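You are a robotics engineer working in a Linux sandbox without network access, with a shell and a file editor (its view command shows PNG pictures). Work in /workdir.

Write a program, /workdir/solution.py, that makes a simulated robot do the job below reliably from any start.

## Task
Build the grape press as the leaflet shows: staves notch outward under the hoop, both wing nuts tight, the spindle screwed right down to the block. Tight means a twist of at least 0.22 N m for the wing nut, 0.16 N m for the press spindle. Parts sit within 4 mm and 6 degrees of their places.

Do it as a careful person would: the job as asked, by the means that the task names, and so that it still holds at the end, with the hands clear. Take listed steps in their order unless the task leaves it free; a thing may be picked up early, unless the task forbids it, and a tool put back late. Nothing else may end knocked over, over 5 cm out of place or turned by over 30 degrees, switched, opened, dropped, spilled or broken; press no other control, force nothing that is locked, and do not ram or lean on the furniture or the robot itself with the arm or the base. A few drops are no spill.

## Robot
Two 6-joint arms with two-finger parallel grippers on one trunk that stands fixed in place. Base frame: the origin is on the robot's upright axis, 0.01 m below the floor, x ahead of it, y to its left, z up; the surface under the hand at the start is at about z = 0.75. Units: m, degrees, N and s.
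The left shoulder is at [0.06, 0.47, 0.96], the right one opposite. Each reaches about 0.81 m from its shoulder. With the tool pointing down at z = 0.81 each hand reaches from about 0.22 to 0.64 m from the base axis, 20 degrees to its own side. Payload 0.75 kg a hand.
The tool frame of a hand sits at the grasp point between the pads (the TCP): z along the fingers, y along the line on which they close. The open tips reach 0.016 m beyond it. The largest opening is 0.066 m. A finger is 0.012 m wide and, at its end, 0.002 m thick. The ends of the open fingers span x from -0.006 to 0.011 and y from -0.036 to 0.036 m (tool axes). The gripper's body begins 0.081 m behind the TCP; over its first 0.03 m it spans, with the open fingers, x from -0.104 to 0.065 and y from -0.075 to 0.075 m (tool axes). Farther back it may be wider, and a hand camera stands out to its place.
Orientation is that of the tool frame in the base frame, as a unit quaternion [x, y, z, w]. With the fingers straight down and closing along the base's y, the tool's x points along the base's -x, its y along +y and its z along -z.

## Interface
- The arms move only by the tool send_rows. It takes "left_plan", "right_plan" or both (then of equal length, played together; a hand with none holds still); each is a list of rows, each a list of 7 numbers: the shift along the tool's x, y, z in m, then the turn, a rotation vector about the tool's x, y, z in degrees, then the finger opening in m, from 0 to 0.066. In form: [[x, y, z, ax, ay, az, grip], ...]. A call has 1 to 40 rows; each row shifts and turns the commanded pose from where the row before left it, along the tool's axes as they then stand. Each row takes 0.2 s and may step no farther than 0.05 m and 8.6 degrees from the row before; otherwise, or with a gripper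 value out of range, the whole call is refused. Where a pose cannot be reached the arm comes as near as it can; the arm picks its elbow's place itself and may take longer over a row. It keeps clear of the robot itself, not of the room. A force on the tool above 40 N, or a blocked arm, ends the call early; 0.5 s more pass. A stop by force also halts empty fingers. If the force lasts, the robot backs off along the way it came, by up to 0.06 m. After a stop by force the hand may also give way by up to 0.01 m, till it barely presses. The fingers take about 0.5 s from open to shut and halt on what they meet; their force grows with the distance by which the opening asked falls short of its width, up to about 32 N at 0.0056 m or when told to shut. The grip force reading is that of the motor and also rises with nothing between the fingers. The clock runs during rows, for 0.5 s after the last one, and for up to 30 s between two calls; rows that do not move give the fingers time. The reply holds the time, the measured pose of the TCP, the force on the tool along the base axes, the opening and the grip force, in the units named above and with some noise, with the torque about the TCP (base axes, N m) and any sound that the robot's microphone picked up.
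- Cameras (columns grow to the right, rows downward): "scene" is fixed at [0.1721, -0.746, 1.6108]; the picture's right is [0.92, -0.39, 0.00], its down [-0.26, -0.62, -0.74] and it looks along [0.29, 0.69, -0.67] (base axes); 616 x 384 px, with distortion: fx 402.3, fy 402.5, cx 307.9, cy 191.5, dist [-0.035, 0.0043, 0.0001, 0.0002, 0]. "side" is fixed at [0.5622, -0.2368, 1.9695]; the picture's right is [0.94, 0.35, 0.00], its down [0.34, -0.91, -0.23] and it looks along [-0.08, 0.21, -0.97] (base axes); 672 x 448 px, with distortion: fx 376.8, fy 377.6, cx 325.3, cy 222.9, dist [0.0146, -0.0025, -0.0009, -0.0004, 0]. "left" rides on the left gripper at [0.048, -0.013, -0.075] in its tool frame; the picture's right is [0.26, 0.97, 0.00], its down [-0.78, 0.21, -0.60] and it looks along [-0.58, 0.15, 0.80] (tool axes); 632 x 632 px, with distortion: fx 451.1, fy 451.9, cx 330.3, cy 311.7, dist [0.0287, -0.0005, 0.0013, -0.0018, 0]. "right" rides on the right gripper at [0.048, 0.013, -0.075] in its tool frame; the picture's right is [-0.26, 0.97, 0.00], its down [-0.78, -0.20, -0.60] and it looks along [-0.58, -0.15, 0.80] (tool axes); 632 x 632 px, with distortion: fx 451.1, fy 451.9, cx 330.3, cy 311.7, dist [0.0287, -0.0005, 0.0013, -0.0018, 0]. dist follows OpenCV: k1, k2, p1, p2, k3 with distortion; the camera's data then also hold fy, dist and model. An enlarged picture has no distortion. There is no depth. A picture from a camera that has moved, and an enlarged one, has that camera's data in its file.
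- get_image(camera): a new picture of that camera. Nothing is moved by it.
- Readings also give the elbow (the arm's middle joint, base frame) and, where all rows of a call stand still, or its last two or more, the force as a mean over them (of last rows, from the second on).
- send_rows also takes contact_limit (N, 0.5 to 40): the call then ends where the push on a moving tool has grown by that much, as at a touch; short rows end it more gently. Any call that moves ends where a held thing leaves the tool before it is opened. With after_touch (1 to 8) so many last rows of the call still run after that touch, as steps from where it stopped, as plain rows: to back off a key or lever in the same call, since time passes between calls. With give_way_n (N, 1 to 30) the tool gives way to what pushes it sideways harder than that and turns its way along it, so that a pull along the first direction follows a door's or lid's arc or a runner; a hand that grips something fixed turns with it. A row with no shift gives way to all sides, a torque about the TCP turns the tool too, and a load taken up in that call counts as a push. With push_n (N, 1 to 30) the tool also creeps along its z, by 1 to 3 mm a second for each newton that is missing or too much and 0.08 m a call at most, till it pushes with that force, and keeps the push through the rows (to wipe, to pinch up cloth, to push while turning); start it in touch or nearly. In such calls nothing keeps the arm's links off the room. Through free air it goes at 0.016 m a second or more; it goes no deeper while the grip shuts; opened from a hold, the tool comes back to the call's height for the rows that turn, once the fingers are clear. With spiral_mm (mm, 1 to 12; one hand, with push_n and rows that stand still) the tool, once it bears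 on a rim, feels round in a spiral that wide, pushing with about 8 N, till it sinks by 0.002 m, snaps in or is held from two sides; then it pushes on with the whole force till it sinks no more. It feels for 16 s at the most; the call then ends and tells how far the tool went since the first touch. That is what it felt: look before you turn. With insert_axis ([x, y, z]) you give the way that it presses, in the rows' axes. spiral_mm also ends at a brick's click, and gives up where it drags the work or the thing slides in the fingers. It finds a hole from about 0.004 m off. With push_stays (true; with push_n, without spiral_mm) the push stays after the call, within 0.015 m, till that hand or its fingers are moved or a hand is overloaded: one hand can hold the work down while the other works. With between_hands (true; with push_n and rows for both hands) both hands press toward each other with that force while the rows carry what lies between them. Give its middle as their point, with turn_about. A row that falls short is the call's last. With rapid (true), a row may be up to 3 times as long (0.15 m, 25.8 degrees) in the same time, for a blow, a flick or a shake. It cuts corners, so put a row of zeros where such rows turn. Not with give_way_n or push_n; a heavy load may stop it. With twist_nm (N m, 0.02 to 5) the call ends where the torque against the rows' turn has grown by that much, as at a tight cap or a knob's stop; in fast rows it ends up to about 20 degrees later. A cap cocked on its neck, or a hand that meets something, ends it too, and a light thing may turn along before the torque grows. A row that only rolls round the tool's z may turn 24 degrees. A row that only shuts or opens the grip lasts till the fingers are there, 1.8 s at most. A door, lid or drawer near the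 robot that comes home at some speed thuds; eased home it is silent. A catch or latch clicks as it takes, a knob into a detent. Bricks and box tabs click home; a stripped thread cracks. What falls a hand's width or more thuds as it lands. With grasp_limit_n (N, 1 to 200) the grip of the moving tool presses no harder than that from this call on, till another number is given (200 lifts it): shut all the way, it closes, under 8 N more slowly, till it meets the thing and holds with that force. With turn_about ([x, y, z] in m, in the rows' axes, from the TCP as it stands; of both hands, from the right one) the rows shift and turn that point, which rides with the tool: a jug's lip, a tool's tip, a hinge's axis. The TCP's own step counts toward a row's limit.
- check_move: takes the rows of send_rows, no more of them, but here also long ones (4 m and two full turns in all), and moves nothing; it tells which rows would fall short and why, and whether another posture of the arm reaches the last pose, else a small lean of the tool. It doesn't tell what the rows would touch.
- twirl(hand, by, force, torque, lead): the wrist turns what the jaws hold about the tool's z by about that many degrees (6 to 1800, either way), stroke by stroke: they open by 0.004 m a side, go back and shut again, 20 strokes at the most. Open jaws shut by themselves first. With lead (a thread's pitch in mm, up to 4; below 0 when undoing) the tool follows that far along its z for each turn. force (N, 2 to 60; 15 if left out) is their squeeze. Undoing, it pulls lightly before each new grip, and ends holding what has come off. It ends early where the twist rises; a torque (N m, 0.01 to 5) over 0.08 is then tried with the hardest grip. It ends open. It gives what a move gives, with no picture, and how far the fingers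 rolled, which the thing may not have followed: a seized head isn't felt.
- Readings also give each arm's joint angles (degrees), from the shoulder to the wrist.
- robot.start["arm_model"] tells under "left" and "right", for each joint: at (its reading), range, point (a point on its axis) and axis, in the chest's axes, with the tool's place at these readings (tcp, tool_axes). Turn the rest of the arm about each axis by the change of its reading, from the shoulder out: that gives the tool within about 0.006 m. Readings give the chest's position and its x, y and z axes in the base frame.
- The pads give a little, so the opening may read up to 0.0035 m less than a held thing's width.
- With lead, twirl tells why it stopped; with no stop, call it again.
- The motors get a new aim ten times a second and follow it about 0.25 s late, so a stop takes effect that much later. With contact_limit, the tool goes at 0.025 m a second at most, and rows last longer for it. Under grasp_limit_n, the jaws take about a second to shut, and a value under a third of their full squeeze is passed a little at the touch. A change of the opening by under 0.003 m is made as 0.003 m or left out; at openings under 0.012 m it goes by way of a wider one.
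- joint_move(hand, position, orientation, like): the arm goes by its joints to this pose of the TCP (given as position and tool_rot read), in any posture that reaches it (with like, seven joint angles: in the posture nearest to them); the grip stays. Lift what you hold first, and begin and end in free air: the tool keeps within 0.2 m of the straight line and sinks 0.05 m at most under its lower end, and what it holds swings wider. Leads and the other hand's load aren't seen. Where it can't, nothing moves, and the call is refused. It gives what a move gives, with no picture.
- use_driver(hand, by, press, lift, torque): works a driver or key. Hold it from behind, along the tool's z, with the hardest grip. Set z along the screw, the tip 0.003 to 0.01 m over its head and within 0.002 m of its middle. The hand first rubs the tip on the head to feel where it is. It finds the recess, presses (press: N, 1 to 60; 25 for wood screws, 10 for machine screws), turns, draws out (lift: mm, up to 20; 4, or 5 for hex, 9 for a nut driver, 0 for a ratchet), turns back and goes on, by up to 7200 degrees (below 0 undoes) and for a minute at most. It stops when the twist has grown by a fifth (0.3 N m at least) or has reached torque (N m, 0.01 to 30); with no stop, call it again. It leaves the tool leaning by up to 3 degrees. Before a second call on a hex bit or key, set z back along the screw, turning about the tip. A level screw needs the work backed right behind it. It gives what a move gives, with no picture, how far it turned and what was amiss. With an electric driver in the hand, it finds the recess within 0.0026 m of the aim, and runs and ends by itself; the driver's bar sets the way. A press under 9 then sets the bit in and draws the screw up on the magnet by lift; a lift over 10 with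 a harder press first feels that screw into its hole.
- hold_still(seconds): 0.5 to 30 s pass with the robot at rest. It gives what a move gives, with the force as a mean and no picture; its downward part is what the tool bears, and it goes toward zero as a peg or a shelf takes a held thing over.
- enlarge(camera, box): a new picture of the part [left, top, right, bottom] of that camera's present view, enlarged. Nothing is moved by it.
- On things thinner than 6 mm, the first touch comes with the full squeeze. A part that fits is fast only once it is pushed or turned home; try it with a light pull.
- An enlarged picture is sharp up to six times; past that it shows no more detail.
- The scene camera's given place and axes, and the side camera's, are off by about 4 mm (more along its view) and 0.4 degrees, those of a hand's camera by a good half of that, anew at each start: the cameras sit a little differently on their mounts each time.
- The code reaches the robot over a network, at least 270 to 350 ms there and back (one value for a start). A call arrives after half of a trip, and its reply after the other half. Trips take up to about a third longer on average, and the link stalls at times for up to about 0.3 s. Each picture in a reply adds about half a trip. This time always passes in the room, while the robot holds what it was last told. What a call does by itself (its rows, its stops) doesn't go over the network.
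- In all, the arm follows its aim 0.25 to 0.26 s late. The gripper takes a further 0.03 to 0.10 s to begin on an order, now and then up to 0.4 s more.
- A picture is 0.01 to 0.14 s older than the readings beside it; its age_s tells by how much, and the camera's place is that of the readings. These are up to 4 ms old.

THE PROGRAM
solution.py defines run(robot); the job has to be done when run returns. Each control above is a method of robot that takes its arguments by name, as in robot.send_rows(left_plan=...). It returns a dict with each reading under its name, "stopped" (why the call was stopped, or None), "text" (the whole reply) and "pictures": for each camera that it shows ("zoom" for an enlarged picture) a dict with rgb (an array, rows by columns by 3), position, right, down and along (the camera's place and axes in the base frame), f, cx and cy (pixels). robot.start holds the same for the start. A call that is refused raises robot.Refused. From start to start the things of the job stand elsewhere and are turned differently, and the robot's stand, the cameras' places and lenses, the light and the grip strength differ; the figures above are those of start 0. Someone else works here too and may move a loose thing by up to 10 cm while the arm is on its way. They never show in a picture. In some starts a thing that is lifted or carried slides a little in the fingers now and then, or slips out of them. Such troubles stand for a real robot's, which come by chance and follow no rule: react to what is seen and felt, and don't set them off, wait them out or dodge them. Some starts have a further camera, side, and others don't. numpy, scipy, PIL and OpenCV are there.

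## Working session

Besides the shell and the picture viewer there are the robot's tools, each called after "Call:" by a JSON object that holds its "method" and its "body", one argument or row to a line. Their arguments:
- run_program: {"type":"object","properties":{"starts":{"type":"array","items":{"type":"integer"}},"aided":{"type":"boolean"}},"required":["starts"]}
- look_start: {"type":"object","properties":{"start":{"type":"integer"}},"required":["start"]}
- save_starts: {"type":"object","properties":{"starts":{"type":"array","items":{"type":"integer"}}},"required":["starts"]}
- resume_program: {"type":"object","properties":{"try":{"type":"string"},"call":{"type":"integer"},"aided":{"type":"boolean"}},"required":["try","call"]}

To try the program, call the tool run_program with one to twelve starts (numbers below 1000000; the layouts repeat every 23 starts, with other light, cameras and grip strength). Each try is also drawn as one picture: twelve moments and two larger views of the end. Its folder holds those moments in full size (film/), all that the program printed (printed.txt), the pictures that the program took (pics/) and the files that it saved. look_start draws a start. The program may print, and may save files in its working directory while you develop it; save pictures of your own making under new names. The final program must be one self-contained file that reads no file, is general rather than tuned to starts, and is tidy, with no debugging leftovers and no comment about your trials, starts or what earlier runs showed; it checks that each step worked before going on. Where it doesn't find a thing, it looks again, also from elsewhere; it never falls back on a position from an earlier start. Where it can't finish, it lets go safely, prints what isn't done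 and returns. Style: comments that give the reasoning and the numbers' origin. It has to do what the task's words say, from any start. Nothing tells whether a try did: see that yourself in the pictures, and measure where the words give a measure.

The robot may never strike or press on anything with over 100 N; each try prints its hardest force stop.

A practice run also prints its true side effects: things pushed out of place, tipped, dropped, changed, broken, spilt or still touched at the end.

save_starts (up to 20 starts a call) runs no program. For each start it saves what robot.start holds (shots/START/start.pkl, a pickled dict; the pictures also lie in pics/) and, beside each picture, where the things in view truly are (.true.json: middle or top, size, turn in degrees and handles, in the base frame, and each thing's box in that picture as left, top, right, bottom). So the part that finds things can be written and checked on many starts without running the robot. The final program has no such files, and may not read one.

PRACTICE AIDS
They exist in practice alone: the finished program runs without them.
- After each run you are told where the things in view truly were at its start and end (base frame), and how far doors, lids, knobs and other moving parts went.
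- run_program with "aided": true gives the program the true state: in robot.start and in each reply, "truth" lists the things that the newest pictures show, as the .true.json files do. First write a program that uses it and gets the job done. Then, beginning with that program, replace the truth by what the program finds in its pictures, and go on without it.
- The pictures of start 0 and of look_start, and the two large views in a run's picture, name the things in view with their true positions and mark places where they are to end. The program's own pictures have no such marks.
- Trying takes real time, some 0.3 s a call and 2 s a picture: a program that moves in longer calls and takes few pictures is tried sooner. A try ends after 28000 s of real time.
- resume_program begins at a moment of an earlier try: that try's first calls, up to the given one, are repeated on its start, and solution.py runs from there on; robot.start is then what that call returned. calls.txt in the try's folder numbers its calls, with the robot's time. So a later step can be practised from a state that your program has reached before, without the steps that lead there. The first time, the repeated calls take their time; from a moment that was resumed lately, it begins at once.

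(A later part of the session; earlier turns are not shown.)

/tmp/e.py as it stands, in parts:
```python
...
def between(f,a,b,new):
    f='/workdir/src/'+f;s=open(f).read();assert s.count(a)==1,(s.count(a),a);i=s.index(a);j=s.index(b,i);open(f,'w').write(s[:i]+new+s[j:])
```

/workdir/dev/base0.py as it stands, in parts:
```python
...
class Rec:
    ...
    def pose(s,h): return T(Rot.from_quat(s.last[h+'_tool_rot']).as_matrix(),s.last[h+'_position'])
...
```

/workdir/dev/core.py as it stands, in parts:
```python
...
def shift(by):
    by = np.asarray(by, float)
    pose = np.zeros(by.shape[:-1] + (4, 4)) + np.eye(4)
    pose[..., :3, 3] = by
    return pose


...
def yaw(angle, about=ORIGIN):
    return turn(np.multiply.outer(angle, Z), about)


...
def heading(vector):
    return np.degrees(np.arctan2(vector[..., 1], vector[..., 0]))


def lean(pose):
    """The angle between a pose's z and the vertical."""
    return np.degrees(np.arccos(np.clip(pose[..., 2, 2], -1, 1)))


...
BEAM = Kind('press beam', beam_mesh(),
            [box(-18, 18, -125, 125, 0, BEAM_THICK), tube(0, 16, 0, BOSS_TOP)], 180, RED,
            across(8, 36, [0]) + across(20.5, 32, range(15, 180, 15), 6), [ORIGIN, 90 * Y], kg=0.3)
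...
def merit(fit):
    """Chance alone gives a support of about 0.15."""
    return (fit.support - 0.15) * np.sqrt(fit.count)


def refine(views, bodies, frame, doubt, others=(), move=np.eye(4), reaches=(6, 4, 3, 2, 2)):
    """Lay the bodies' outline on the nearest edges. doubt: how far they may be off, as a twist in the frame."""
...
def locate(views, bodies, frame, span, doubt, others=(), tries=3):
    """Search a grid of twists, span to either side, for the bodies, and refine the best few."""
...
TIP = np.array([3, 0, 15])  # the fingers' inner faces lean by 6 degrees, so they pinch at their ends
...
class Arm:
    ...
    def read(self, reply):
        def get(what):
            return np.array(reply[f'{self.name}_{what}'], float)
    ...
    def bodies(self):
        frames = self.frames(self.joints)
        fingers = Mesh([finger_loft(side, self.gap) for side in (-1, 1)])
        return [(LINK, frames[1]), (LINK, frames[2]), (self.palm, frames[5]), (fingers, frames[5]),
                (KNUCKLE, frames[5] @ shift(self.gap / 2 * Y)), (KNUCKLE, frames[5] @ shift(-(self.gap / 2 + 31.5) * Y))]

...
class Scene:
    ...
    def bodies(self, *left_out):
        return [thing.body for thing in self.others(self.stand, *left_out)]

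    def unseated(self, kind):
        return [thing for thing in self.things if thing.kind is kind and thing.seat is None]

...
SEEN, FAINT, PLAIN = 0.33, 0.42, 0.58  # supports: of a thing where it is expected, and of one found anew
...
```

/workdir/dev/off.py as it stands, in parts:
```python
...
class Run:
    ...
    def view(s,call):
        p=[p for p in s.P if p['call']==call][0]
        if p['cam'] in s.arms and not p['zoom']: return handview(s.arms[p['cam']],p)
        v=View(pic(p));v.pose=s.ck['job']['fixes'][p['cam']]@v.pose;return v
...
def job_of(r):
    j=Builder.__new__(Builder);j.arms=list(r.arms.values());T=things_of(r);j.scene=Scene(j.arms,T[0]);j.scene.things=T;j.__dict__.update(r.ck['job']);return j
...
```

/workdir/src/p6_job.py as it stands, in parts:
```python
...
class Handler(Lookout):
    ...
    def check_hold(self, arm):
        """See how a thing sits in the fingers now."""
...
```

```bash
cd /workdir && cat src/p7_screw.py; cat /tmp/e.py; cat dev/x1.py | head -220
```

```text
# ---------------------------------------------------------------------------------------------
# Turning threads
# ---------------------------------------------------------------------------------------------

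# pitch: mm a turn. end: the height at which it gets tight. opening: lets the fingers pass round it.
# holds, the firmest first: (heading of the closing line on the thing, how far off that may be,
# height on its axis, how far the fingertips go past that point).
Thread = namedtuple('Thread', 'pitch end opening holds')
THREADS = {NUT: Thread(1.5, COLLAR_TOP + BEAM_THICK, 58, [(78, 34, 10, 3), (0, 15, 17, 8)]),
           SPINDLE: Thread(2, TRAY_TOP + PLATE_THICK + BLOCK_HIGH, WIDE_OPEN, [(0, 90, 78, 6)])}
WAYS, TILTS = np.meshgrid(np.arange(0, -360, -5), np.arange(-70, 71, 5))
# The tool as for aimed(), with its fingertips by bite past a height on the thread's axis.
Stance = namedtuple('Stance', 'way tilt height bite')


def stance_tools(thing, stances):
    way, tilt, height, bite = np.moveaxis(np.array(stances, float), -1, 0)
    return aimed(place_of(thing.pose) + np.multiply.outer(height, Z), way, tilt) @ shift(np.multiply.outer(bite, Z))


def evenly(path, step):
    """The postures of a fine path between which no joint goes much farther than step."""
    gone = np.r_[0, np.cumsum(abs(np.diff(path, axis=0)).max(1))]
    return path[np.searchsorted(gone, np.linspace(0, gone[-1], int(gone[-1] / step) + 2)[1:] - 1e-9)]


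class Turner(Handler):
    """Screws wing nuts and the spindle down."""

    def swings(self, arm, thing, tools, bearable=3):
        """For tools that stand 5 degrees apart along their rows, how far the hand can swing on from each."""
        joints = arm.solve(tools)
        free = (strain(joints) < bearable) & (arm.burden(joints, 0) < STALL - 0.8)
        if free.any():
            hand = arm.hand(THREADS[thing.kind].opening)
            free[free] = room(apply(tools[free], hand), self.scene.others(thing), slack_of(hand)).min(0) > 1
        return 5 * np.cumprod([np.roll(free, -k, -1) for k in range(37)], 0)[1:].sum(0)

    def best_stroke(self, thing, arm_now, stance_now, firm):
        """The arm, the stance to start from and the angle of the longest stroke on a thing as it stands."""
        best, holds = (0, None, None, 0), THREADS[thing.kind].holds
        for arm, hold in itertools.product(self.arms, holds):
            line, leeway, height, bite = hold
            stances = np.stack(np.broadcast_arrays(WAYS, TILTS, height, bite), -1)
            angles = self.swings(arm, thing, stance_tools(thing, stances))
            askew = wrap(WAYS + 90 - heading(thing.pose[:3, 0]) - line, 180)
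            worth = 100 + angles - 8 * abs(askew) / leeway - abs(TILTS - 30) / 10
            if firm and hold is holds[0]:  # a finger meets a wing 23 degrees past the middle of the hold
                worth += 200 * (angles > askew + 45)
            worth *= (angles > 0) * (abs(askew) <= leeway) * (1 if arm is arm_now else 0.8)
            if stance_now:
                worth *= np.where(abs(TILTS - stance_now.tilt) < 20, 1, 0.9)
            k = np.unravel_index(worth.argmax(), worth.shape)
            if worth[k] > best[0]:
                best = worth[k], arm, Stance(*stances[k]), angles[k]
        if not best[0]:
            raise Trouble(f'no hand can swing round the {thing.kind.name}')
        return best[1:]

    def check_thread(self, arm, thing):
        """See how high a thing is on its thread and how it is turned; gives by how much it lags what was thought."""
        period = thing.kind.period
        for look in lambda: [arm.look()], lambda: self.close_views(arm, thing):
            pose, fit = likeliest(look(), thing.kind, thing.pose @ yaw(np.arange(4) * period / 4),
                                  [0, 0, 3, 0, 0, period / 8], [0.4, 0.4, 2, 0.2, 0.2, 90], self.scene.bodies(thing), 2)
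            if fit.support > SEEN:
                lag = heading(pose[:3, 0]) - heading(thing.pose[:3, 0])
                thing.pose = level(pose, pose[2, 3])
                return wrap(lag - 15, period) + 15
        raise Lost(thing)

    def swing(self, arm, thing, angle, piece=180, press=0):
        """Turn what the hand holds clockwise and down along its thread, piece by piece.

        Ends early, with True, once the fingers are prised 3 mm apart.
        """
        angles, start, least = np.arange(angle + 1.0), arm.tool, arm.gap
        moves = shift(np.outer(-angles / 360 * THREADS[thing.kind].pitch, Z)) @ yaw(-angles, place_of(thing.pose))
        path = arm.solve(moves @ start)
        for first in range(0, angle, piece):
            if not arm.follow(evenly(path[first:first + piece + 1], 5), press=press) or abs(arm.gap - least) > 3:
                break
            least = min(least, arm.gap)
        gone = -heading((arm.tool @ inv(start))[:3, 0])
        thing.pose = moves[abs(wrap(angles - gone)).argmin()] @ thing.pose
        return arm.gap > least + 3

    def take_stance(self, thing, arm, stance, old):
        """Bring the open fingers round a thing for a stroke, by swinging back from an old stance if that can be done."""
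        opening, path = THREADS[thing.kind].opening, None
        if old and abs(old.tilt - stance.tilt) < 20:
            now = old._replace(way=stance.way - 120 + wrap(heading(arm.tool[:3, 1]) - 90 - stance.way + 120))
            path = arm.solve(stance_tools(thing, np.linspace(now, stance, 90)))
        if path is None or not in_reach(path, 6).all():
            self.go(arm, above(stance_tools(thing, stance), 25), opening)
        else:
            arm.travel(evenly(path, 7), opening)
        arm.settle(stance_tools(thing, stance), within=(2, 2, 3))

    def screw_down(self, thing):
        """Turn a thing down its thread till it is tight. The torque reading is too rough to tell, but the grip does.

        A wing prises fingers that squeeze with 23 N or more apart by 0.3 mm a degree, which takes 0.4 N m.
        Where there is no wing, the fingers slip round at about 0.3 N m. Both are more than the task asks.
        """
        thread, arm, stance, slips = THREADS[thing.kind], None, None, 0
        for _ in range(120):
            old_arm, old = arm, stance
            arm, stance, angle = self.best_stroke(thing, arm, stance, slips > 0)
            self.take_stance(thing, arm, stance, old if arm is old_arm else None)
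            lag = self.check_thread(arm, thing)
            left = thing.pose[2, 3] - self.scene.table - thread.end
            if left < 1.5 and lag > 18:
                slips += 1
            elif thing.kind is SPINDLE:
                slips = 0
            if slips == (4 if thing.kind is NUT else 2):
                break
            if thing.kind is NUT and abs(lag) > 10:  # the wings stand otherwise than the stance was chosen for
                continue
            arm.settle(stance_tools(thing, stance), within=(2, 2, 3))
            arm.grip(0)
            if thing.kind is NUT and left < 2 and arm.gap < 35:
                if self.swing(arm, thing, angle, piece=8):
                    break
            else:  # short strokes keep slipping fingers on the thing; a light push helps the thread to catch
                short = slips or (thing.kind is SPINDLE and left < 0)
                self.swing(arm, thing, min(angle, 30) if short else angle, press=2 * (left > 9.5))
            arm.grip(thread.opening)
        else:
            raise Trouble(f'the {thing.kind.name} does not get tight')
        self.release(arm, thing, WIDE_OPEN)
        self.check_thread(arm, thing)
        if thing.pose[2, 3] - self.scene.table > thread.end + 2:
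            raise Trouble(f'the {thing.kind.name} sticks before it is down')

    def start_nut(self, arm, seat):
        """Set the held nut on its stud and give it a first stroke. False if it won't catch."""
        nut, mouth = arm.held, above(seat, NUT_LEAD_IN)
        for _ in range(4):
            self.hover(arm, mouth, 9)
            self.bring(arm, mouth, 2, (0.6, 1.2, 1))
            self.lower(arm, above(mouth, -1), 4)
            arm.follow([arm.joints], press=2)
            nut.pose = level(mouth, (arm.tool @ arm.in_hand)[2, 3])
            self.swing(arm, nut, self.swings(arm, nut, yaw(WAYS[0], place_of(mouth)) @ arm.tool, 6)[0], press=2)
            self.check_hold(arm)
            if (misfit(NUT, nut.pose, seat)[:3] < [2, 1.3, 5]).all():
                return True
        return False
import sys;sys.path.insert(0,'/workdir/dev')
def sub(f,a,b):
    f='/workdir/src/'+f;s=open(f).read();assert s.count(a)==1,(s.count(a),a);open(f,'w').write(s.replace(a,b))
def between(f,a,b,new):
    f='/workdir/src/'+f;s=open(f).read();assert s.count(a)==1,(s.count(a),a);i=s.index(a);j=s.index(b,i);open(f,'w').write(s[:i]+new+s[j:])
QUIET|={'vanished','likeliest','recognise','find_leaflet','<genexpr>','<listcomp>','calibrate','find_base'}
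def tr(name,p):
    c=[t for t in STATE['truth'] if t['name']==name]
    if c:
        t=min(c,key=lambda t:norm(np.array(t['centre'])*1000-p));return t['centre'],t['yaw'],t['tilt'],t['foot_top_z']
    return ''
def wrapm(cls,name,before=None,after=None):
    f=getattr(cls,name)
    def g(s,*a,**k):
        n=STATE['n']
        if before: before(s,*a,**k)
        r=f(s,*a,**k)
        if after: after(r,STATE['n']-n,s,*a,**k)
        return r
    setattr(cls,name,g)
def rel(job,pose):
    p=inv(job.scene.base.pose)@pose;return np.r_[place_of(p),lean(p),heading(p[:3,0])]
wrapm(Arm,'settle',after=lambda r,n,s,tool,point=TIP,*a,**k:say('   settle',round(r,1),n,-s.error(tool,point),'q',s.joints))
wrapm(Arm,'grip',after=lambda r,n,s,o,**k:say('   grip',round(o,1),'gap',round(s.gap,1)))
wrapm(Handler,'lower',after=lambda r,n,s,arm,pose,b:say('   lower',untwist(inv(pose)@arm.tool@arm.in_hand)))
_misfit=misfit
def misfit(*a):
    r=_misfit(*a);sys._getframe(1).f_code.co_name!='sits' and say('   misfit',r);return r
wrapm(Handler,'take',before=lambda s,th,c:say('TAKE',th.kind.name,c.arm.name,c.width,'swivel',round(heading((c.start@inv(th.pose))[:3,0])),apply(c.grasp,TIP),'tilt',round(180-float(lean(th.pose@c.grasp))),'cost',round(c.cost,1),'final',c.final,'at',rel(s,th.pose),tr(th.kind.name,th.middle)))
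wrapm(Handler,'put',before=lambda s,arm,seat,d:say('PUT',arm.held.kind.name,rel(s,seat),'gap',round(arm.gap,1)),after=lambda r,n,s,*a:say('put',r,n))
wrapm(Handler,'leave',before=lambda s,arm:STATE.update(th=arm.held),after=lambda r,n,s,*a,**k:say('LEFT',rel(s,STATE['th'].pose)))
wrapm(Handler,'inspect',after=lambda r,n,s,arm,th,near:say('inspected',th.kind.name,rel(s,th.pose)))
wrapm(Scene,'way_in',after=lambda r,n,s,arm:len(r) and say('SLIDE',len(r),arm.burden(arm.joints,arm.held.kind.kg),arm.burden(r[-1],arm.held.kind.kg)))
def _stock(r,n,s,lost=None,*a,**k):
    say('STOCK',n,f'cpu {time.process_time():.0f}')
    for t in s.scene.things[1:] if not lost else s.scene.things[-1:]: say('  FOUND' if lost else '     ',t.kind.name,rel(s,t.pose),tr(t.kind.name,t.middle) if lost else '')
def _far(s,fallen=False):
    if fallen and HASTY: raise Trouble('dev: not found nearby')
wrapm(Lookout,'take_stock',before=_far,after=_stock)
wrapm(Lookout,'find_again',before=lambda s,lost,seats:(say('LOST',lost.kind.name,rel(s,lost.pose),[l.split()[-1] for l in traceback.format_exc().split('\n') if ', in ' in l and ', in g' not in l][1:]),print('lost',lost.kind.name,STATE['n'])),after=_stock)
wrapm(Turner,'check_thread',after=lambda r,n,s,arm,th:say('  thread',rel(s,th.pose),'lag',round(r)))
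wrapm(Turner,'swing',after=lambda r,n,s,arm,th,angle,**k:say('  swing',arm.name,angle,*[a for a in k if k[a]],r,'gap',round(arm.gap,1),'tq',arm.torque))
wrapm(Turner,'best_stroke',after=lambda r,n,*a:say('  stroke',r[0].name,np.array(r[1]),r[2]))
wrapm(Turner,'start_nut',after=lambda r,n,*a:say('START NUT',r,n))
import fcntl,ctypes,resource
_search=Lookout.search
def search(s,*a):
    with open(f'/tmp/lock{os.getpid()%2}','w') as f:
        fcntl.flock(f,fcntl.LOCK_EX);r=_search(s,*a)
        for v in a[0]: v.edges,v.maps,v.telling=None,{},v.free
        ctypes.CDLL('libc.so.6').malloc_trim(0);say('searched',r,'MB',resource.getrusage(0).ru_maxrss//1024);return r
Lookout.search=search
wrapm(Handler,'put_aside',before=lambda s,a:say('ASIDE',a.held.kind.name))
_install=Builder.install
def install(s,kind,goals,*a,**k):
    if kind is not STAVE and any(t.kind is kind and t.seat is not None and norm(place_of(t.seat)-place_of(goals[0]))<20 for t in s.scene.things): return
    r=_install(s,kind,goals,*a,**k);save(s,kind.name)
    if STOP==kind.name: raise Trouble('dev stop')
    return r
Builder.install=install
_look=Builder.look_around
def look_around(s):
    if RESUME: restore(s,f'/workdir/runs/{RESUME}.pkl');STATE['n']+=1
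    else: _look(s);save(s,'found')
Builder.look_around=look_around
_run=run
@guarded
def run(robot):
    global RESUME
    if robot.start['clock']>1:
        import glob
        for f in sorted(glob.glob('/workdir/runs/*/ck_*.pkl')):
            c=os.path.dirname(f)+'/calls.txt'
            if os.path.exists(c) and f"\n{f.split('_')[-1][:-4]} {robot.start['clock']:.1f} s" in open(c).read(): RESUME=f[14:-4]
        print('resume',RESUME,robot.start['clock']);assert RESUME
        robot.start=dict(robot.start,pictures=pickle.load(open(f'/workdir/runs/{RESUME.split("/")[0]}/first.pkl','rb')),**{k:v for k,v in robot.hold_still(seconds=.5).items() if k!='pictures'})
    pickle.dump(dict(robot.start['pictures']),open('first.pkl','wb'))
    _run(robot)
RESUME=STOP=None;HASTY=True
_likeliest=likeliest
def likeliest(v,kind,*a,**k):
    r=_likeliest(v,kind,*a,**k);say('likeliest',kind.name,len(v),place_of(r[0]),round(r[1].support,2));return r
wrapm(Lookout,'calibrate',after=lambda r,n,s,arm:say('CALIB',arm.name,len(arm.sightings),arm.calibrate(),arm.faults))

# practice drops: the fingers open for a moment at a random row of a carry
DROP={};SKIP=False;RNG=np.random.default_rng(os.getpid())
def _plan_drop(s,th,c):
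    k=th.kind.name.split()[-1];STATE['drop']=None
    if RNG.random()<DROP.get(k,0) and STATE.get('dropped',0)<(1 if th.kind is STAVE else DROPS): STATE['drop']=4 if RNG.random()<DROP.get('low',.3) else int(RNG.integers(8,DROP.get('rows',60)));STATE['arm']=c.arm
wrapm(Handler,'take',before=_plan_drop)
wrapm(Handler,'lower',before=lambda *a:STATE.update(drop=None))
def _send_rows(s,**k):
    f=Rec.__getattr__(s,'send_rows');a=STATE.get('arm');key=a and a.name+'_plan'
    if STATE.get('drop') is not None and a.held and key in k:
        n=STATE['drop'];STATE['drop']-=len(k[key])
        if STATE['drop']<=0:
            STATE.update(drop=None,dropped=STATE['dropped']+1);say('DROP');rows=[list(r) for r in k[key][:min(n+2,35)]]+[[0]*7 for _ in range(5)]
            for r in rows[max(n-1,0):-3]: r[6]=min(a.gap/1000+.008,.066)
            r=f(**{key:rows});r['stopped']='dev drop';return r
    return f(**k)
Rec.send_rows=_send_rows
_install2=Builder.install
def install2(s,kind,goals,*a):
    STATE['dropped']=0
    try: _install2(s,kind,goals,*a)
    except Trouble as e:
        if not SKIP or kind is BEAM or 'dev stop' in str(e): raise
        say('GAVE UP',e);print('gave up',STATE['n'],e);save(s,'gave up');s.clear_hands()
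        if not s.scene.missing(kind): s.scene.unseated(kind)[-1].seat=goals[np.argmin(a[1])] if kind is STAVE else np.eye(4)
        elif kind is STAVE: s.scene.things.append(Thing(STAVE,shift([0,0,0]),goals[np.argmin(a[1])]))
        for k in STOCK: STOCK[k]-=s.scene.missing(k)
Builder.install=install2
def pack(v): return dict(call=v.call,pose=v.pose.copy(),free=cv2.imencode('.png',v.free)[1])
wrapm(View,'__init__',after=lambda r,n,s,p:setattr(s,'call',STATE['n']))
def _dump(s,views,points):
    if len(s.scene.things)>2: pickle.dump(dict(views=[pack(v) for v in views],points=points,things=[(t.kind.name,t.pose,t.seat) for t in s.scene.things]),open(f"sv_{STATE['n']}.pkl",'wb'))
wrapm(Lookout,'search',before=lambda s,v,c,f:_dump(s,v,c))
wrapm(Lookout,'find_askew',before=lambda s,k,p,v:_dump(s,v,[place_of(p[-1])]))
wrapm(Scene,'plan_shove',after=lambda r,n,s,th:say('SHOVE',th.kind.name,r[0].name,r[1],apply(inv(s.base.pose)@r[2][[0,-1]],TIP).round().tolist()))
NOSCREW=False;DROPS=1
_screw=Turner.screw_down
Turner.screw_down=lambda s,th:None if NOSCREW else _screw(s,th)
_survey=Lookout.survey
def survey(s,points,aside,cameras):
    if aside==-160 and any(t.seat is not None for t in s.scene.things) and SKIP: raise Trouble('dev: not found on the table')
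    return _survey(s,points,aside,cameras)
Lookout.survey=survey
NOSIDE=0
def _noside(r,n,s,robot):
    if RNG.random()<NOSIDE: s.fixed=['scene'];say('NOSIDE');print('no side camera')
wrapm(Lookout,'__init__',after=_noside)
```

```bash
cd /workdir && cat dev/off.py dev/holdtest.py dev/sum.sh dev/tr.sh dev/b.sh; sed -n '/^def refine/,/^def hunches/p' src/p2_vision.py
```

```text
"offline helpers"
import sys,pickle,glob,os,time,json
sys.path.insert(0,'/workdir/dev')
from core import *
import core
from mont import mont
np.set_printoptions(suppress=True,linewidth=200,precision=2)
def draw(v,bodies,others=(),k=1,col=(0,255,0),im=None):
    if im is None:
        im=v.rgb.copy();im[v.free==0,2]|=96;im=cv2.resize(im,None,fx=k,fy=k,interpolation=cv2.INTER_CUBIC)
    if len(bodies):
        p,n=v.outline(bodies,others,4/k)
        for u in (v.project(p)+.5)*k-.5: im[int(round(u[1])),int(round(u[0]))]=col
    return im
def load(run):
    "list of (call, kwargs, state, picture)"
    run='/workdir/runs/'+run
    L=pickle.load(open(run+'/log.pkl','rb'));fs=sorted((f for f in glob.glob(run+'/pics/*.png') if not os.path.basename(f).startswith('000')),key=lambda f:int(os.path.basename(f).split('_')[0]))
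    P=[];last={}
    if L[0][2]['clock']>1: fs=fs[len(L[0][2]['pictures']):]
    for n,k,q,i in L:
        last.update(q)
        for c,p in q.get('pictures',{}).items():
            if n=='start': continue
            p.update(file=fs[len(P)],cam=k['camera'],zoom=c=='zoom',state=dict(last),call=i);P.append(p)
    return L,P
def pic(p): return {**p,'rgb':cv2.imread(p['file'])[...,::-1].copy()}
class Fake:
    def __init__(s,start): s.start=start
    def get_image(s,camera): return {'pictures':{camera:pic(s.p)}}
def handview(arm,p):
    arm.robot=Fake(None);arm.robot.p=p;arm.read(p['state']);return arm.look()
class Run:
    "views of a run with the calibration of one of its checkpoints"
    def __init__(s,run,ck=None):
        s.L,s.P=load(run);cks=sorted(glob.glob(f'/workdir/runs/{run}/ck_*.pkl'),key=lambda f:int(f.split('_')[-1][:-4]))
        s.ck=pickle.load(open(cks[-1] if ck is None else f'/workdir/runs/{ck}.pkl' if isinstance(ck,str) else f'/workdir/runs/{run}/ck_{ck}.pkl','rb'))
        st=pickle.load(open('/workdir/shots/0/start.pkl','rb'));s.arms={h:Arm(Fake(st),h) for h in('left','right')}
        for a,x in zip(s.arms.values(),s.ck['arms']): a.faults=x['faults'];a.mount=x['mount'];a.sightings=x['sightings']
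        s.base=s.ck['things'][0]['pose'];s.truth=s.L[0][2].get('truth')
    def view(s,call):
        p=[p for p in s.P if p['call']==call][0]
        if p['cam'] in s.arms and not p['zoom']: return handview(s.arms[p['cam']],p)
        v=View(pic(p));v.pose=s.ck['job']['fixes'][p['cam']]@v.pose;return v
def show(ims,cols=3,w=640,out='/tmp/m.png'):
    ims=[cv2.resize(i,(w,int(i.shape[0]*w/i.shape[1])),interpolation=cv2.INTER_AREA) if i.shape[1]!=w else i for i in ims];rows=[]
    for k in range(0,len(ims),cols):
        r=ims[k:k+cols];h=max(i.shape[0] for i in r);row=np.zeros((h,w*cols,3),np.uint8)
        for j,i in enumerate(r): row[:i.shape[0],j*w:j*w+w]=i
        rows.append(row)
    cv2.imwrite(out,np.vstack(rows)[...,::-1])
def fitparams(make,p,views,reaches=(8,5,3,2,2),sd=None):
    "make(p,k) -> (bodies,others) for view k; Gauss-Newton on edges, by finite differences of nearest edge"
    p=np.array(p,float);p0=p.copy();sd=np.full(len(p),20.) if sd is None else np.array(sd,float)
    def ends(b): return np.concatenate([m.edges[:,:2]@q[:3,:3].T+q[:3,3] for m,q in b])
    for reach in reaches:
        Js=[];os_=[];cs=[]
        for k,v in enumerate(views):
            b,o=make(p,k);pts,n=v.outline(b,o,5)
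            if not len(pts): continue
            off,c=v.match(pts,n,reach);E=ends(b);d=E[:,1]-E[:,0]
            t=np.clip(((pts[:,None]-E[:,0])*d).sum(2)/((d*d).sum(1)+1e-9),0,1);e=norm(E[:,0]+t[...,None]*d-pts[:,None],axis=2).argmin(1);t=t[np.arange(len(e)),e][:,None]
            J=[]
            for i in range(len(p)):
                E2=ends(make(p+np.eye(len(p))[i]*.05,k)[0]);J.append(((v.project(E2[e,0]*(1-t)+E2[e,1]*t)-v.project(E[e,0]*(1-t)+E[e,1]*t))*n).sum(1)/.05)
            Js.append(np.array(J).T);os_.append(off);cs.append(c)
        J,off,c=map(np.concatenate,(Js,os_,cs));s=np.zeros(len(p))
        for _ in range(6):
            m=off-J@s;W=J.T*c/(1+(4*m/reach)**2);s=np.linalg.solve(W@J+np.diag(1/sd**2),W@off-(p-p0)/sd**2)
        p=p+s
    print('sup',np.mean(c*(abs(m)<1)).round(2),'p',p,'sd',np.sqrt(np.diag(inv(W@J+np.diag(1/sd**2)))));return p
KINDS={k.name:k for k in vars(core).values() if isinstance(k,Kind)}
def survey_of(run):
    V=[]
    for d in pickle.load(open(f'/workdir/runs/{run}/views.pkl','rb')):
        v=View.__new__(View);v.__dict__.update(d);v.open=v.telling=v.free;v.edges=None;v.maps={};v.image=np.log(cv2.GaussianBlur(np.float32(v.rgb),(0,0),.8)+60);V.append(v)
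    r=Run(run);T=[Thing(k,shift([t['centre'][0]*1000,t['centre'][1]*1000,r.base[2,3]])@yaw(t['yaw']+(90 if k in(HOOP,BEAM) else 0))@k.rests[0]) for t in r.truth for k in [KINDS.get(t['name'])] if k and k.pinches]
    for a in r.arms.values(): a.joints=PARKED+[0,1.,.2,0,0,0]
    for v in V[:-12]: v.blockers=r.arms['left'].bodies()+r.arms['right'].bodies()
    return V,r,T
def things_of(r): return [Thing(KINDS[t['kind']],t['pose'],t['seat']) for t in r.ck['things']]
def file_of(r,call): return [p['file'] for p in r.P if p['call']==call][0]
def job_of(r):
    j=Builder.__new__(Builder);j.arms=list(r.arms.values());T=things_of(r);j.scene=Scene(j.arms,T[0]);j.scene.things=T;j.__dict__.update(r.ck['job']);return j
def survey_job(run,call,r=None):
    "job and views of the survey that ended at a call"
    r=r or Run(run);d=pickle.load(open(f'/workdir/runs/{run}/sv_{call}.pkl','rb'));j=job_of(r)
    T=[Thing(KINDS[n],p,s) for n,p,s in d['things']];j.scene=Scene(j.arms,T[0]);j.scene.things=T;V=[]
    for x in d['views']:
        p=[p for p in r.P if p['call']==x['call']][0];v=View(pic(p));v.pose=x['pose'];v.free=v.open=v.telling=cv2.imdecode(x['free'],0);v.cam=p['cam'];v.call=x['call']
        if p['zoom']:
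            for a in j.arms: a.read(p['state'])
            v.blockers+=j.arms[0].bodies()+j.arms[1].bodies()
        V.append(v)
    truth=[]
    for n,k,q,i in r.L:
        if d['views'][0]['call']<=i<=call:
            for t in q.get('truth') or []:
                if not any(u['name']==t['name'] and norm(np.subtract(u['centre'],t['centre']))<.004 for u in truth): truth.append(t)
    return j,V,truth,d['points']
def unknown(j,truth):
    return [t for t in truth if t['name'] in KINDS and KINDS[t['name']].pinches and not any(h.kind.name==t['name'] and norm(h.middle-np.array(t['centre'])*1000)<22 for h in j.scene.things)]
"holdtest.py KIND RUN... : replay check_hold during put, compare with truth"
from off import *
import re
kind=[k for n,k in KINDS.items() if sys.argv[1] in n][0]
def variants(name,views,thing,frame,others):
    freedom=np.array([1,.4,1,.7,2,.7])
    fit=locate(views,[thing.body],frame,np.zeros(6),freedom,others)
    S=[([8,0,8,4,20,4],5,.08),([15,0,15,12,50,8],5,.08)]
    if name=='B':
        w=locate(views,[thing.body],frame,[0,0,0,0,12,0],freedom*[1,1,1,1,5,1],others)
        fit=w if merit(w)>merit(fit)+.2 else fit
    for span,f,m in S:
        w=locate(views,[thing.body],frame,span,f*freedom,others)
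        fit=w if w.support>fit.support+m and merit(w)>merit(fit) else fit
        if fit.support>FAINT: break
    return fit
for run in sys.argv[2:]:
    T=open(f'/workdir/runs/{run}/trace.txt').read().split('\n');num=lambda l:int(l[1:].split()[0])
    i=max(k for k,l in enumerate(T) if 'TAKE '+kind.name in l);c0=num(T[i])
    ck=max(c for c in (int(f.split('_')[-1][:-4]) for f in glob.glob(f'/workdir/runs/{run}/ck_*')) if c<c0)
    r=Run(run,ck);j=job_of(r);a=r.arms['left' if ' left ' in T[i] else 'right'];B=inv(r.base)
    at=[float(x) for x in re.search(r'at \[(.*?)\]',T[i]).group(1).split()];th=j.scene.unseated(kind)[0];th.pose=r.base@shift(at[:3])@yaw(at[4])
    g=next(num(l) for l in T[i:] if 'grip 0' in l);a.read([q for n,k,q,c in r.L if c==g][0]);a.held=th
    H={v:inv(a.tool)@th.pose for v in 'AB'}
    for l in T[i:]:
        if 'put ' in l or 'LOST' in l or (l and num(l)>c0+120): break
        if 'check_hold' in l:
            c=num(l);P={p['call']:p for p in r.P};cs=[c-2,c-1,c] if P[c]['zoom'] else [c];V=[r.view(x) for x in cs]
            for b in j.arms: b.read(P[c]['state'])
            for v in V[1:]: v.blockers+=j.arms[0].bodies()+j.arms[1].bodies()
            th.pose=a.tool@H['A']
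            if len(V)>1:
                for v in V:
                    f=refine([v],[j.scene.base.body],j.middle,[1,1,1,.2,.2,.2],j.scene.bodies(j.scene.base,th)+[th.body])
                    if f.support>.45 and f.count>60: v.pose=inv(f.move)@v.pose
            t=[t for n,k,q,x in r.L if x in cs for t in q.get('truth') or [] if t['name']==kind.name];out=''
            for v in 'AB':
                th.pose=a.tool@H[v];f=variants(v,V,th,a.tool@shift(TIP),j.scene.bodies());th.pose=f.move@th.pose;H[v]=inv(a.tool)@th.pose
                if t: out+=f" {v} {(th.middle-np.array(t[0]['centre'])*1000).round()} {lean(th.pose):.0f} s{f.support:.2f}"
            if t and len(V)>1: print(run[-2:],c,'tilt',t[0]['tilt'],out.replace('.]',']').replace('. ',' '),flush=True)
#!/bin/bash
/workdir/dev/tr.sh $1 ${2:-0} ${3:-99999} 200 | grep -E "TAKE|put |LOST|FOUND|SLIDE|DROP|GAVE|ASIDE|END|START|!" | sed -E '/FOUND/!s/\(\[.*//; s/oak stave/st/; s/send_rows stopped in//; s/; the comm.*//; s/ \(the readings.*//; s/TAKE //; s/(\.[0-9]{2})[0-9]+/\1/g' | cut -c1-130 | awk '/put True/{printf " >%s", $4; next} /passed its limit/{printf " F";next} {printf "\n%s", $0}'; echo
#!/bin/bash
# trace of a run from call $2 to $3, compact
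awk -v a=${2:-0} -v b=${3:-99999} '{n=substr($1,2)+0; if($1!~/^\[/ || (n>=a && n<=b)) print}' /workdir/runs/$1/trace.txt | sed -E 's/ sd \[[^]]*\]//; s/ [0-9]+s\]/]/; s/ +/ /g; s/\[ /[/g; s/ \]/]/g' | cut -c1-${4:-170}
#!/bin/bash
# dev build; args are python lines appended
cd /workdir; python3 dev/build.py tools x1 && for l in "$@"; do echo "$l" >> solution.py; done
def refine(views, bodies, frame, doubt, others=(), move=np.eye(4), reaches=(6, 4, 3, 2, 2)):
    """Lay the bodies' outline on the nearest edges. doubt: how far they may be off, as a twist in the frame."""
    prior = np.diag(1 / np.square(doubt, dtype=float))
    for reach in reaches:
        found = []
        for view in views:
            points, normals = view.outline([(mesh, move @ pose) for mesh, pose in bodies], others, 5)
            if len(points):
                found.append((view.slopes(points, normals, frame), *view.match(points, normals, reach)))
        if not found:
            return Fit(move)
        slopes, offsets, clear = map(np.concatenate, zip(*found))
        so_far, step = untwist(inv(frame) @ move @ frame), np.zeros(6)
        for _ in range(6):
            miss = offsets - slopes @ step
            weighted = slopes.T * clear / (1 + (4 * miss / reach) ** 2)
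            step = np.linalg.solve(weighted @ slopes + prior, weighted @ offsets - prior @ so_far)
        move = frame @ twist(step) @ inv(frame) @ move
    borne, shifts = clear * (abs(miss) < 1), slopes[:, :3]
    by_direction = np.linalg.eigvals(np.linalg.pinv(shifts.T @ shifts) @ (shifts.T * borne) @ shifts).real
    return Fit(move, weighted @ slopes, borne.mean(), by_direction.min(), len(miss))


def locate(views, bodies, frame, span, doubt, others=(), tries=3):
    """Search a grid of twists, span to either side, for the bodies, and refine the best few."""
    sparse = [view.outline(bodies, others, 5) for view in views]
    every = sum(len(points) for points, _ in sparse) // 200 + 1
    sparse = [(view, points[::every], normals[::every])
              for view, (points, normals) in zip(views, sparse) if len(points)]
    if not sparse:
        return Fit(np.eye(4))
    pace = np.sqrt(np.mean(np.concatenate([view.slopes(*outline, frame) for view, *outline in sparse]) ** 2, 0))
    for slack in SLACKS:
        halves = np.int32(np.multiply(span, pace) / (1.5 * slack) + 0.5)
        if np.prod(2 * halves + 1.0) < 20000:
            break
    cells = np.indices(2 * halves + 1).reshape(6, -1).T - halves
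    moves = frame @ twist(cells / (halves + 0.5) * span) @ inv(frame)
    score = sum(view.score(*outline, moves, slack).sum(1) for view, *outline in sparse)
    fits = []
    while len(fits) < tries and (score.any() or not fits):
        best = score.argmax()
        score[abs(cells - cells[best]).max(1) <= 1] = 0
        fits.append(refine(views, bodies, frame, doubt, others, moves[best], (2 * slack + 2, slack + 3, 4, 3)))
    best = max(fits, key=merit)
    return refine(views, bodies, frame, doubt, others, best.move, (3, 2, 2))


def likeliest(views, kind, guesses, span, doubt, others=(), tries=3):
    """Locate a thing round each of some poses. Gives the pose and the fit of the best."""
    fits = [locate(views, [(kind.mesh, guess)], guess, span, doubt, others, tries) for guess in guesses]
    best = np.argmax([merit(fit) for fit in fits])
    return fits[best].move @ guesses[best], fits[best]


class Relief:
    """The heights of the table and of the bodies on it, on a grid of 4 mm."""

    def __init__(self, table, bodies):
        self.tops = np.full((300, 400), table, np.float32)
        for mesh, pose in bodies:
            dots = apply(pose, mesh.dots(3))
            np.maximum.at(self.tops.ravel(), self.cells(dots) % self.tops.size, dots[:, 2])
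        self.near = cv2.dilate(self.tops, np.ones((5, 5)))

    @staticmethod
    def cells(points):
        return np.int32(points[..., 0] / 4) * 400 + np.int32(points[..., 1] / 4 + 200)

    def drop(self, kind, pose, moves):
        """Raise level moves of a thing till it lies on top. Also tells where it is then borne on all sides."""
        # Its core, a cell within its faces, gets into every nook that the thing itself does.
        dots = np.float32(apply(pose, kind.dots - 4 * (kind.dots - kind.mesh.middle) / kind.mesh.half))
        cells = self.cells(dots + np.float32(place_of(moves))[:, None])
        rises = (self.tops.take(cells, mode='wrap') - dots[:, 2]).max(1)
        touching = self.near.take(cells, mode='wrap') - dots[:, 2] > rises[:, None] - 7
        sides = (dots - dots.mean(0)) @ apply(yaw(np.arange(0, 360, 30)), X).T > -2
        return shift(np.outer(rises + 4, Z)) @ moves, (np.float32(touching) @ sides).all(1)


def hunches(views, kind, rests, centres, relief):
```

```bash
cd /workdir && ls runs/050_start34/ck_* runs/050_start42/ck_*; dev/tr.sh 050_start34 784 900 220 | head -70
```

```text
runs/050_start34/ck_159.pkl
runs/050_start34/ck_390.pkl
runs/050_start34/ck_428.pkl
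runs/050_start34/ck_465.pkl
runs/050_start34/ck_525.pkl
runs/050_start34/ck_559.pkl
runs/050_start34/ck_594.pkl
runs/050_start34/ck_625.pkl
runs/050_start34/ck_650.pkl
runs/050_start34/ck_726.pkl
runs/050_start34/ck_784.pkl
runs/050_start34/ck_85.pkl
runs/050_start42/ck_116.pkl
runs/050_start42/ck_148.pkl
runs/050_start42/ck_215.pkl
runs/050_start42/ck_257.pkl
runs/050_start42/ck_299.pkl
runs/050_start42/ck_370.pkl
runs/050_start42/ck_449.pkl
runs/050_start42/ck_535.pkl
runs/050_start42/ck_599.pkl
runs/050_start42/ck_660.pkl
runs/050_start42/ck_691.pkl
runs/050_start42/ck_85.pkl
[784] LEFT [0.9 -0.6 65.9 0.5 -30.2]
[784] CKPT pressing block real 1473 cpu 255
[787] inspected press beam [165.3 -228.1 0.4 0.2 3.4]
[787] TAKE press beam right 32 swivel 0 [-0. -0. 20.5] tilt 45 cost 25.8 final True at [165.3 -228.1 0.4 0.2 3.4] ([0.74, -0.252, 0.752], -83.0, 0, [0.741, 0.763])
[789] settle 0.6 1 [-0.4 0.2 -0.5 0.3 0. -0.2] q [16.2 59.1 55.6 12.1 20.2 167.9]
[790] check_place sup 0.86 n 370 [-1.4 -0.5 -0.4 -0.2 0.1 -0.1]
[791] settle 0.8 1 [-0.3 -0.5 0.5 -0. -0. -0.1] q [16.3 61.9 55.3 12. 17.9 167.5]
[792] check_place sup 0.88 n 420 [-0.1 0. -0.4 -0. 0.1 -0.]
[792] settle 1.0 0 [-0.2 -0.5 0.8 -0. -0.1 -0.] q [16.3 61.9 55.3 12. 17.9 167.5]
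[793] grip 0 gap 31.5
[793] SLIDE 5 4.067357493551237 3.9757264887077293
[795] ! send_rows stopped in row 6 (right hand): the force on the tool passed its limit at 40 N (the readings are from after the stop); the commanded pose is now the measured one
[796] check_hold sup 0.81 n 372 [0.1 0.2 0.3 -0. 0.9 0.1]
[796] check_hold sup 0.80 n 375 [0.1 0.2 0.3 -0. 0.9 0.1]
[796] PUT press beam [0. 0. 165.3 0. 0.] gap 31.5
[797] ! send_rows stopped in row 5 (right hand): the force on the tool passed its limit at 40 N (the readings are from after the stop); the commanded pose is now the measured one
[798] ! send_rows stopped in row 5 (right hand): the force on the tool passed its limit at 40 N (the readings are from after the stop); the commanded pose is now the measured one
[799] ! send_rows stopped in row 5 (right hand): the force on the tool passed its limit at 40 N (the readings are from after the stop); the commanded pose is now the measured one
[800] ! send_rows stopped in row 7 (right hand): the force on the tool passed its limit at 40 N (the readings are from after the stop); the commanded pose is now the measured one
[800] ASIDE press beam
[801] ! send_rows stopped in row 7 (right hand): the force on the tool passed its limit at 40 N (the readings are from after the stop); the commanded pose is now the measured one
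[802] ! send_rows stopped in row 5 (right hand): the held thing left the tool; the commanded pose is now the measured one
[802] END real 1511 cpu 259
```

```bash
cd /workdir && dev/tr.sh 050_start42 690 730 220 | head -70; sed -n '/^BEAM/,/^NUT/p' src/p1_shapes.py
```

```text
[691] LEFT [-0.6 1.3 65.6 0.2 -30.6]
[691] CKPT pressing block real 1353 cpu 282
[694] inspected press beam [177.5 -413.5 -0.6 0.3 127.7]
[694] TAKE press beam right 32 swivel 0 [0. 0. 20.5] tilt 53 cost 11.8 final True at [177.5 -413.5 -0.6 0.3 127.7] ([0.76, -0.452, 0.744], -138.0, 0, [0.733, 0.755])
[695] settle 1.5 0 [-0.8 -1.2 -0.3 -0.3 0.6 -0.] q [-6.7 60.6 57.6 63.4 29.4 -80.4]
[696] check_place sup 0.80 n 323 [-0.5 0. 0.3 0.1 0.3 -0.1]
[699] settle 1.7 3 [0.3 -1.4 -0.8 0.4 -0.1 0.7] q [-7.1 64.6 55.6 68.3 29.5 -85.8]
[700] check_place sup 0.79 n 322 [0.4 0.3 0.2 0.1 -0.1 0.2]
[701] settle 1.0 1 [0.5 -0.8 -0.1 0.2 -0.1 0.7] q [-7. 64.6 55.4 68.1 29.6 -85.6]
[702] grip 0 gap 31.7
[702] SLIDE 4 4.017996563438775 3.649962628592709
[705] check_hold sup 0.42 n 278 [-1.6 0.4 1.7 -0.1 -0.5 0.]
[705] check_hold sup 0.45 n 267 [-1.9 0.4 2.2 2.9 -0.5 2.5]
[705] PUT press beam [0. -0. 165.3 0. 180.] gap 30.7
[707] settle 2.9 1 [-0.3 -0.3 2.8 -0.2 -0.1 0.6] q [27.4 39.2 61.8 53. 54.5 -75.2]
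[709] check_hold sup 0.40 n 429 [-0.3 -0.2 0.7 0.2 -0.1 -0.1]
[709] check_hold sup 0.44 n 431 [-0.3 0.4 0.7 4.1 -0.1 4.]
[709] check_hold sup 0.47 n 435 [-0.2 0.2 0.6 6.6 0. 5.]
[710] settle 0.8 1 [-0.4 0. 0.7 -0.7 -0.3 0.3] q [27.6 39.2 61.8 52.2 54.3 -74.6]
[712] settle 0.5 2 [-0.2 -0.4 0.1 0.2 -0.1 0.1] q [27.3 39.7 64. 54.8 52.7 -77.6]
[713] lower [-0.8 0.3 0.6 -0.3 -0.1 -0.3]
[714] settle 1.2 1 [0.6 -0.8 0.6 0.3 -0.1 -0.4] q [27.3 39.3 64. 54.7 52.5 -77.]
[716] check_hold sup 0.42 n 426 [-0. 0.4 -0.2 -0.2 0.8 0.8]
[716] check_hold sup 0.45 n 432 [-0.1 0.4 -0.1 4.3 0.8 4.1]
[716] check_hold sup 0.45 n 433 [0. 0.5 -0.3 6.7 0.9 5.7]
[724] settle 0.4 8 [-0.1 0.1 -0.4 0.2 0.2 0.3] q [27.1 39.9 64. 56. 52.7 -79.3]
[725] lower [-0.5 -0.2 -4.5 -0. 0.2 -0.1]
[726] lower [-4.4 -2.8 15.5 -1.1 2. -0.2]
[727] lower [-4. -3.5 14.7 -1.1 2.3 0.3]
[728] lower [-4.3 -3.9 14.7 -1.3 2.2 0.2]
[730] check_hold sup 0.21 n 426 [-1.1 0.6 0.7 1. 0.4 -0.3]
[730] check_hold sup 0.34 n 432 [0.8 -0.5 0.9 3.4 7.6 1.]
[730] check_hold sup 0.66 n 362 [0.9 0.1 0.6 12.2 8.6 3.5]
[730] misfit [5.1 13.6 9. 11.6]
BEAM_THICK, BOSS_TOP, KNOB_FOOT, KNOB_TOP = 16, 22, 70.8, 82.9
NUT_LEAD_IN, SPINDLE_LEAD_IN = 2, 26  # so far they slide on before the thread takes
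BEAM = Kind('press beam', beam_mesh(),
            [box(-18, 18, -125, 125, 0, BEAM_THICK), tube(0, 16, 0, BOSS_TOP)], 180, RED,
            across(8, 36, [0]) + across(20.5, 32, range(15, 180, 15), 6), [ORIGIN, 90 * Y], kg=0.3)
NUT = Kind('wing nut', nut_mesh(), [tube(0, 10, 0, 12.7), box(-20.6, 20.6, -2.2, 2.2, 8, 22.5)], 180, OCHRE,
```

```bash
cd /workdir && cat > /tmp/a.py <<'EOF'
exec(open('/tmp/e.py').read())
between('p6_job.py',"        # It can slide between the pads and swing","        thing.pose = fit.move @ thing.pose\n        arm.in_hand",
'''        # It can slide between the pads, swing about the closing line, and spin where it is held by a round part.
        tips, freedom = arm.tool @ shift(TIP), np.array([1, 0.4, 1, 0.7, 2, 0.7])
        fit = locate(views, [thing.body], tips, np.zeros(6), freedom, others)
        for enough, frame, span in ((1, tips, [8, 0, 8, 4, 20, 4]), (PLAIN, thing.pose, [2, 2, 2, 2, 2, 36]),
                                    (FAINT, tips, [15, 0, 15, 12, 50, 8])):
            if fit.support < enough:
                wide = locate(views, [thing.body], frame, span, 5 * freedom, others)
                fit = wide if wide.support > fit.support + 0.08 and merit(wide) > merit(fit) else fit
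''')
EOF
python3 /tmp/a.py && python3 dev/build.py && cat > dev/t1.py <<'EOF'
from off import *
r=Run('050_start42',691);j=job_of(r);a=r.arms['right'];th=j.scene.unseated(BEAM)[0]
th.pose=r.base@shift([177.5,-413.5,-.6])@yaw(127.7)
a.read([q for n,k,q,c in r.L if c==702][0]);a.held=th;a.in_hand=inv(a.tool)@th.pose
P={p['call']:p for p in r.P}
for c in 705,709,716,730:
    cs=[x for x in (c-2,c-1,c) if x in P] if P[c]['zoom'] else [c]
    V=[r.view(x) for x in cs]
    for b in j.arms: b.read(P[c]['state'])
    for v in V[1:]: v.blockers+=j.arms[0].bodies()+j.arms[1].bodies()
    j.close_views=lambda arm,thing:V
    t0=time.time();j.check_hold(a)
    t=[t for n,k,q,x in r.L if x in cs for t in q.get('truth') or [] if t['name']==BEAM.name]
    print(c,len(V),th.middle,heading(th.pose[:3,0]),lean(th.pose),t[0]['centre'],t[0]['yaw'],t[0]['tilt'],refine(V,[th.body],th.pose,[.1]*6,j.scene.bodies()).support,time.time()-t0)
EOF
dev/py t1.py
```

```text
705 1 [ 710.18 -428.26  775.3 ] 122.41667809239294 0.13538457328644898 [0.707, -0.43, 0.782] -148.0 0 0.93371135 0.1739349365234375
709 2 [554.96 -50.68 946.27] 173.1767934026543 0.31440402104405 [0.553, -0.052, 0.952] -97.0 0 0.8860018 0.20327353477478027
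716 2 [555.62 -52.31 935.25] 172.066969636286 0.8392020926162533 [0.554, -0.053, 0.942] -98.0 1 0.8684406 0.19757843017578125
730 2 [559.4  -48.74 916.03] 172.4590884633582 7.878520630490678 [0.557, -0.049, 0.923] -98.0 8 0.8185078 0.19773244857788086
```

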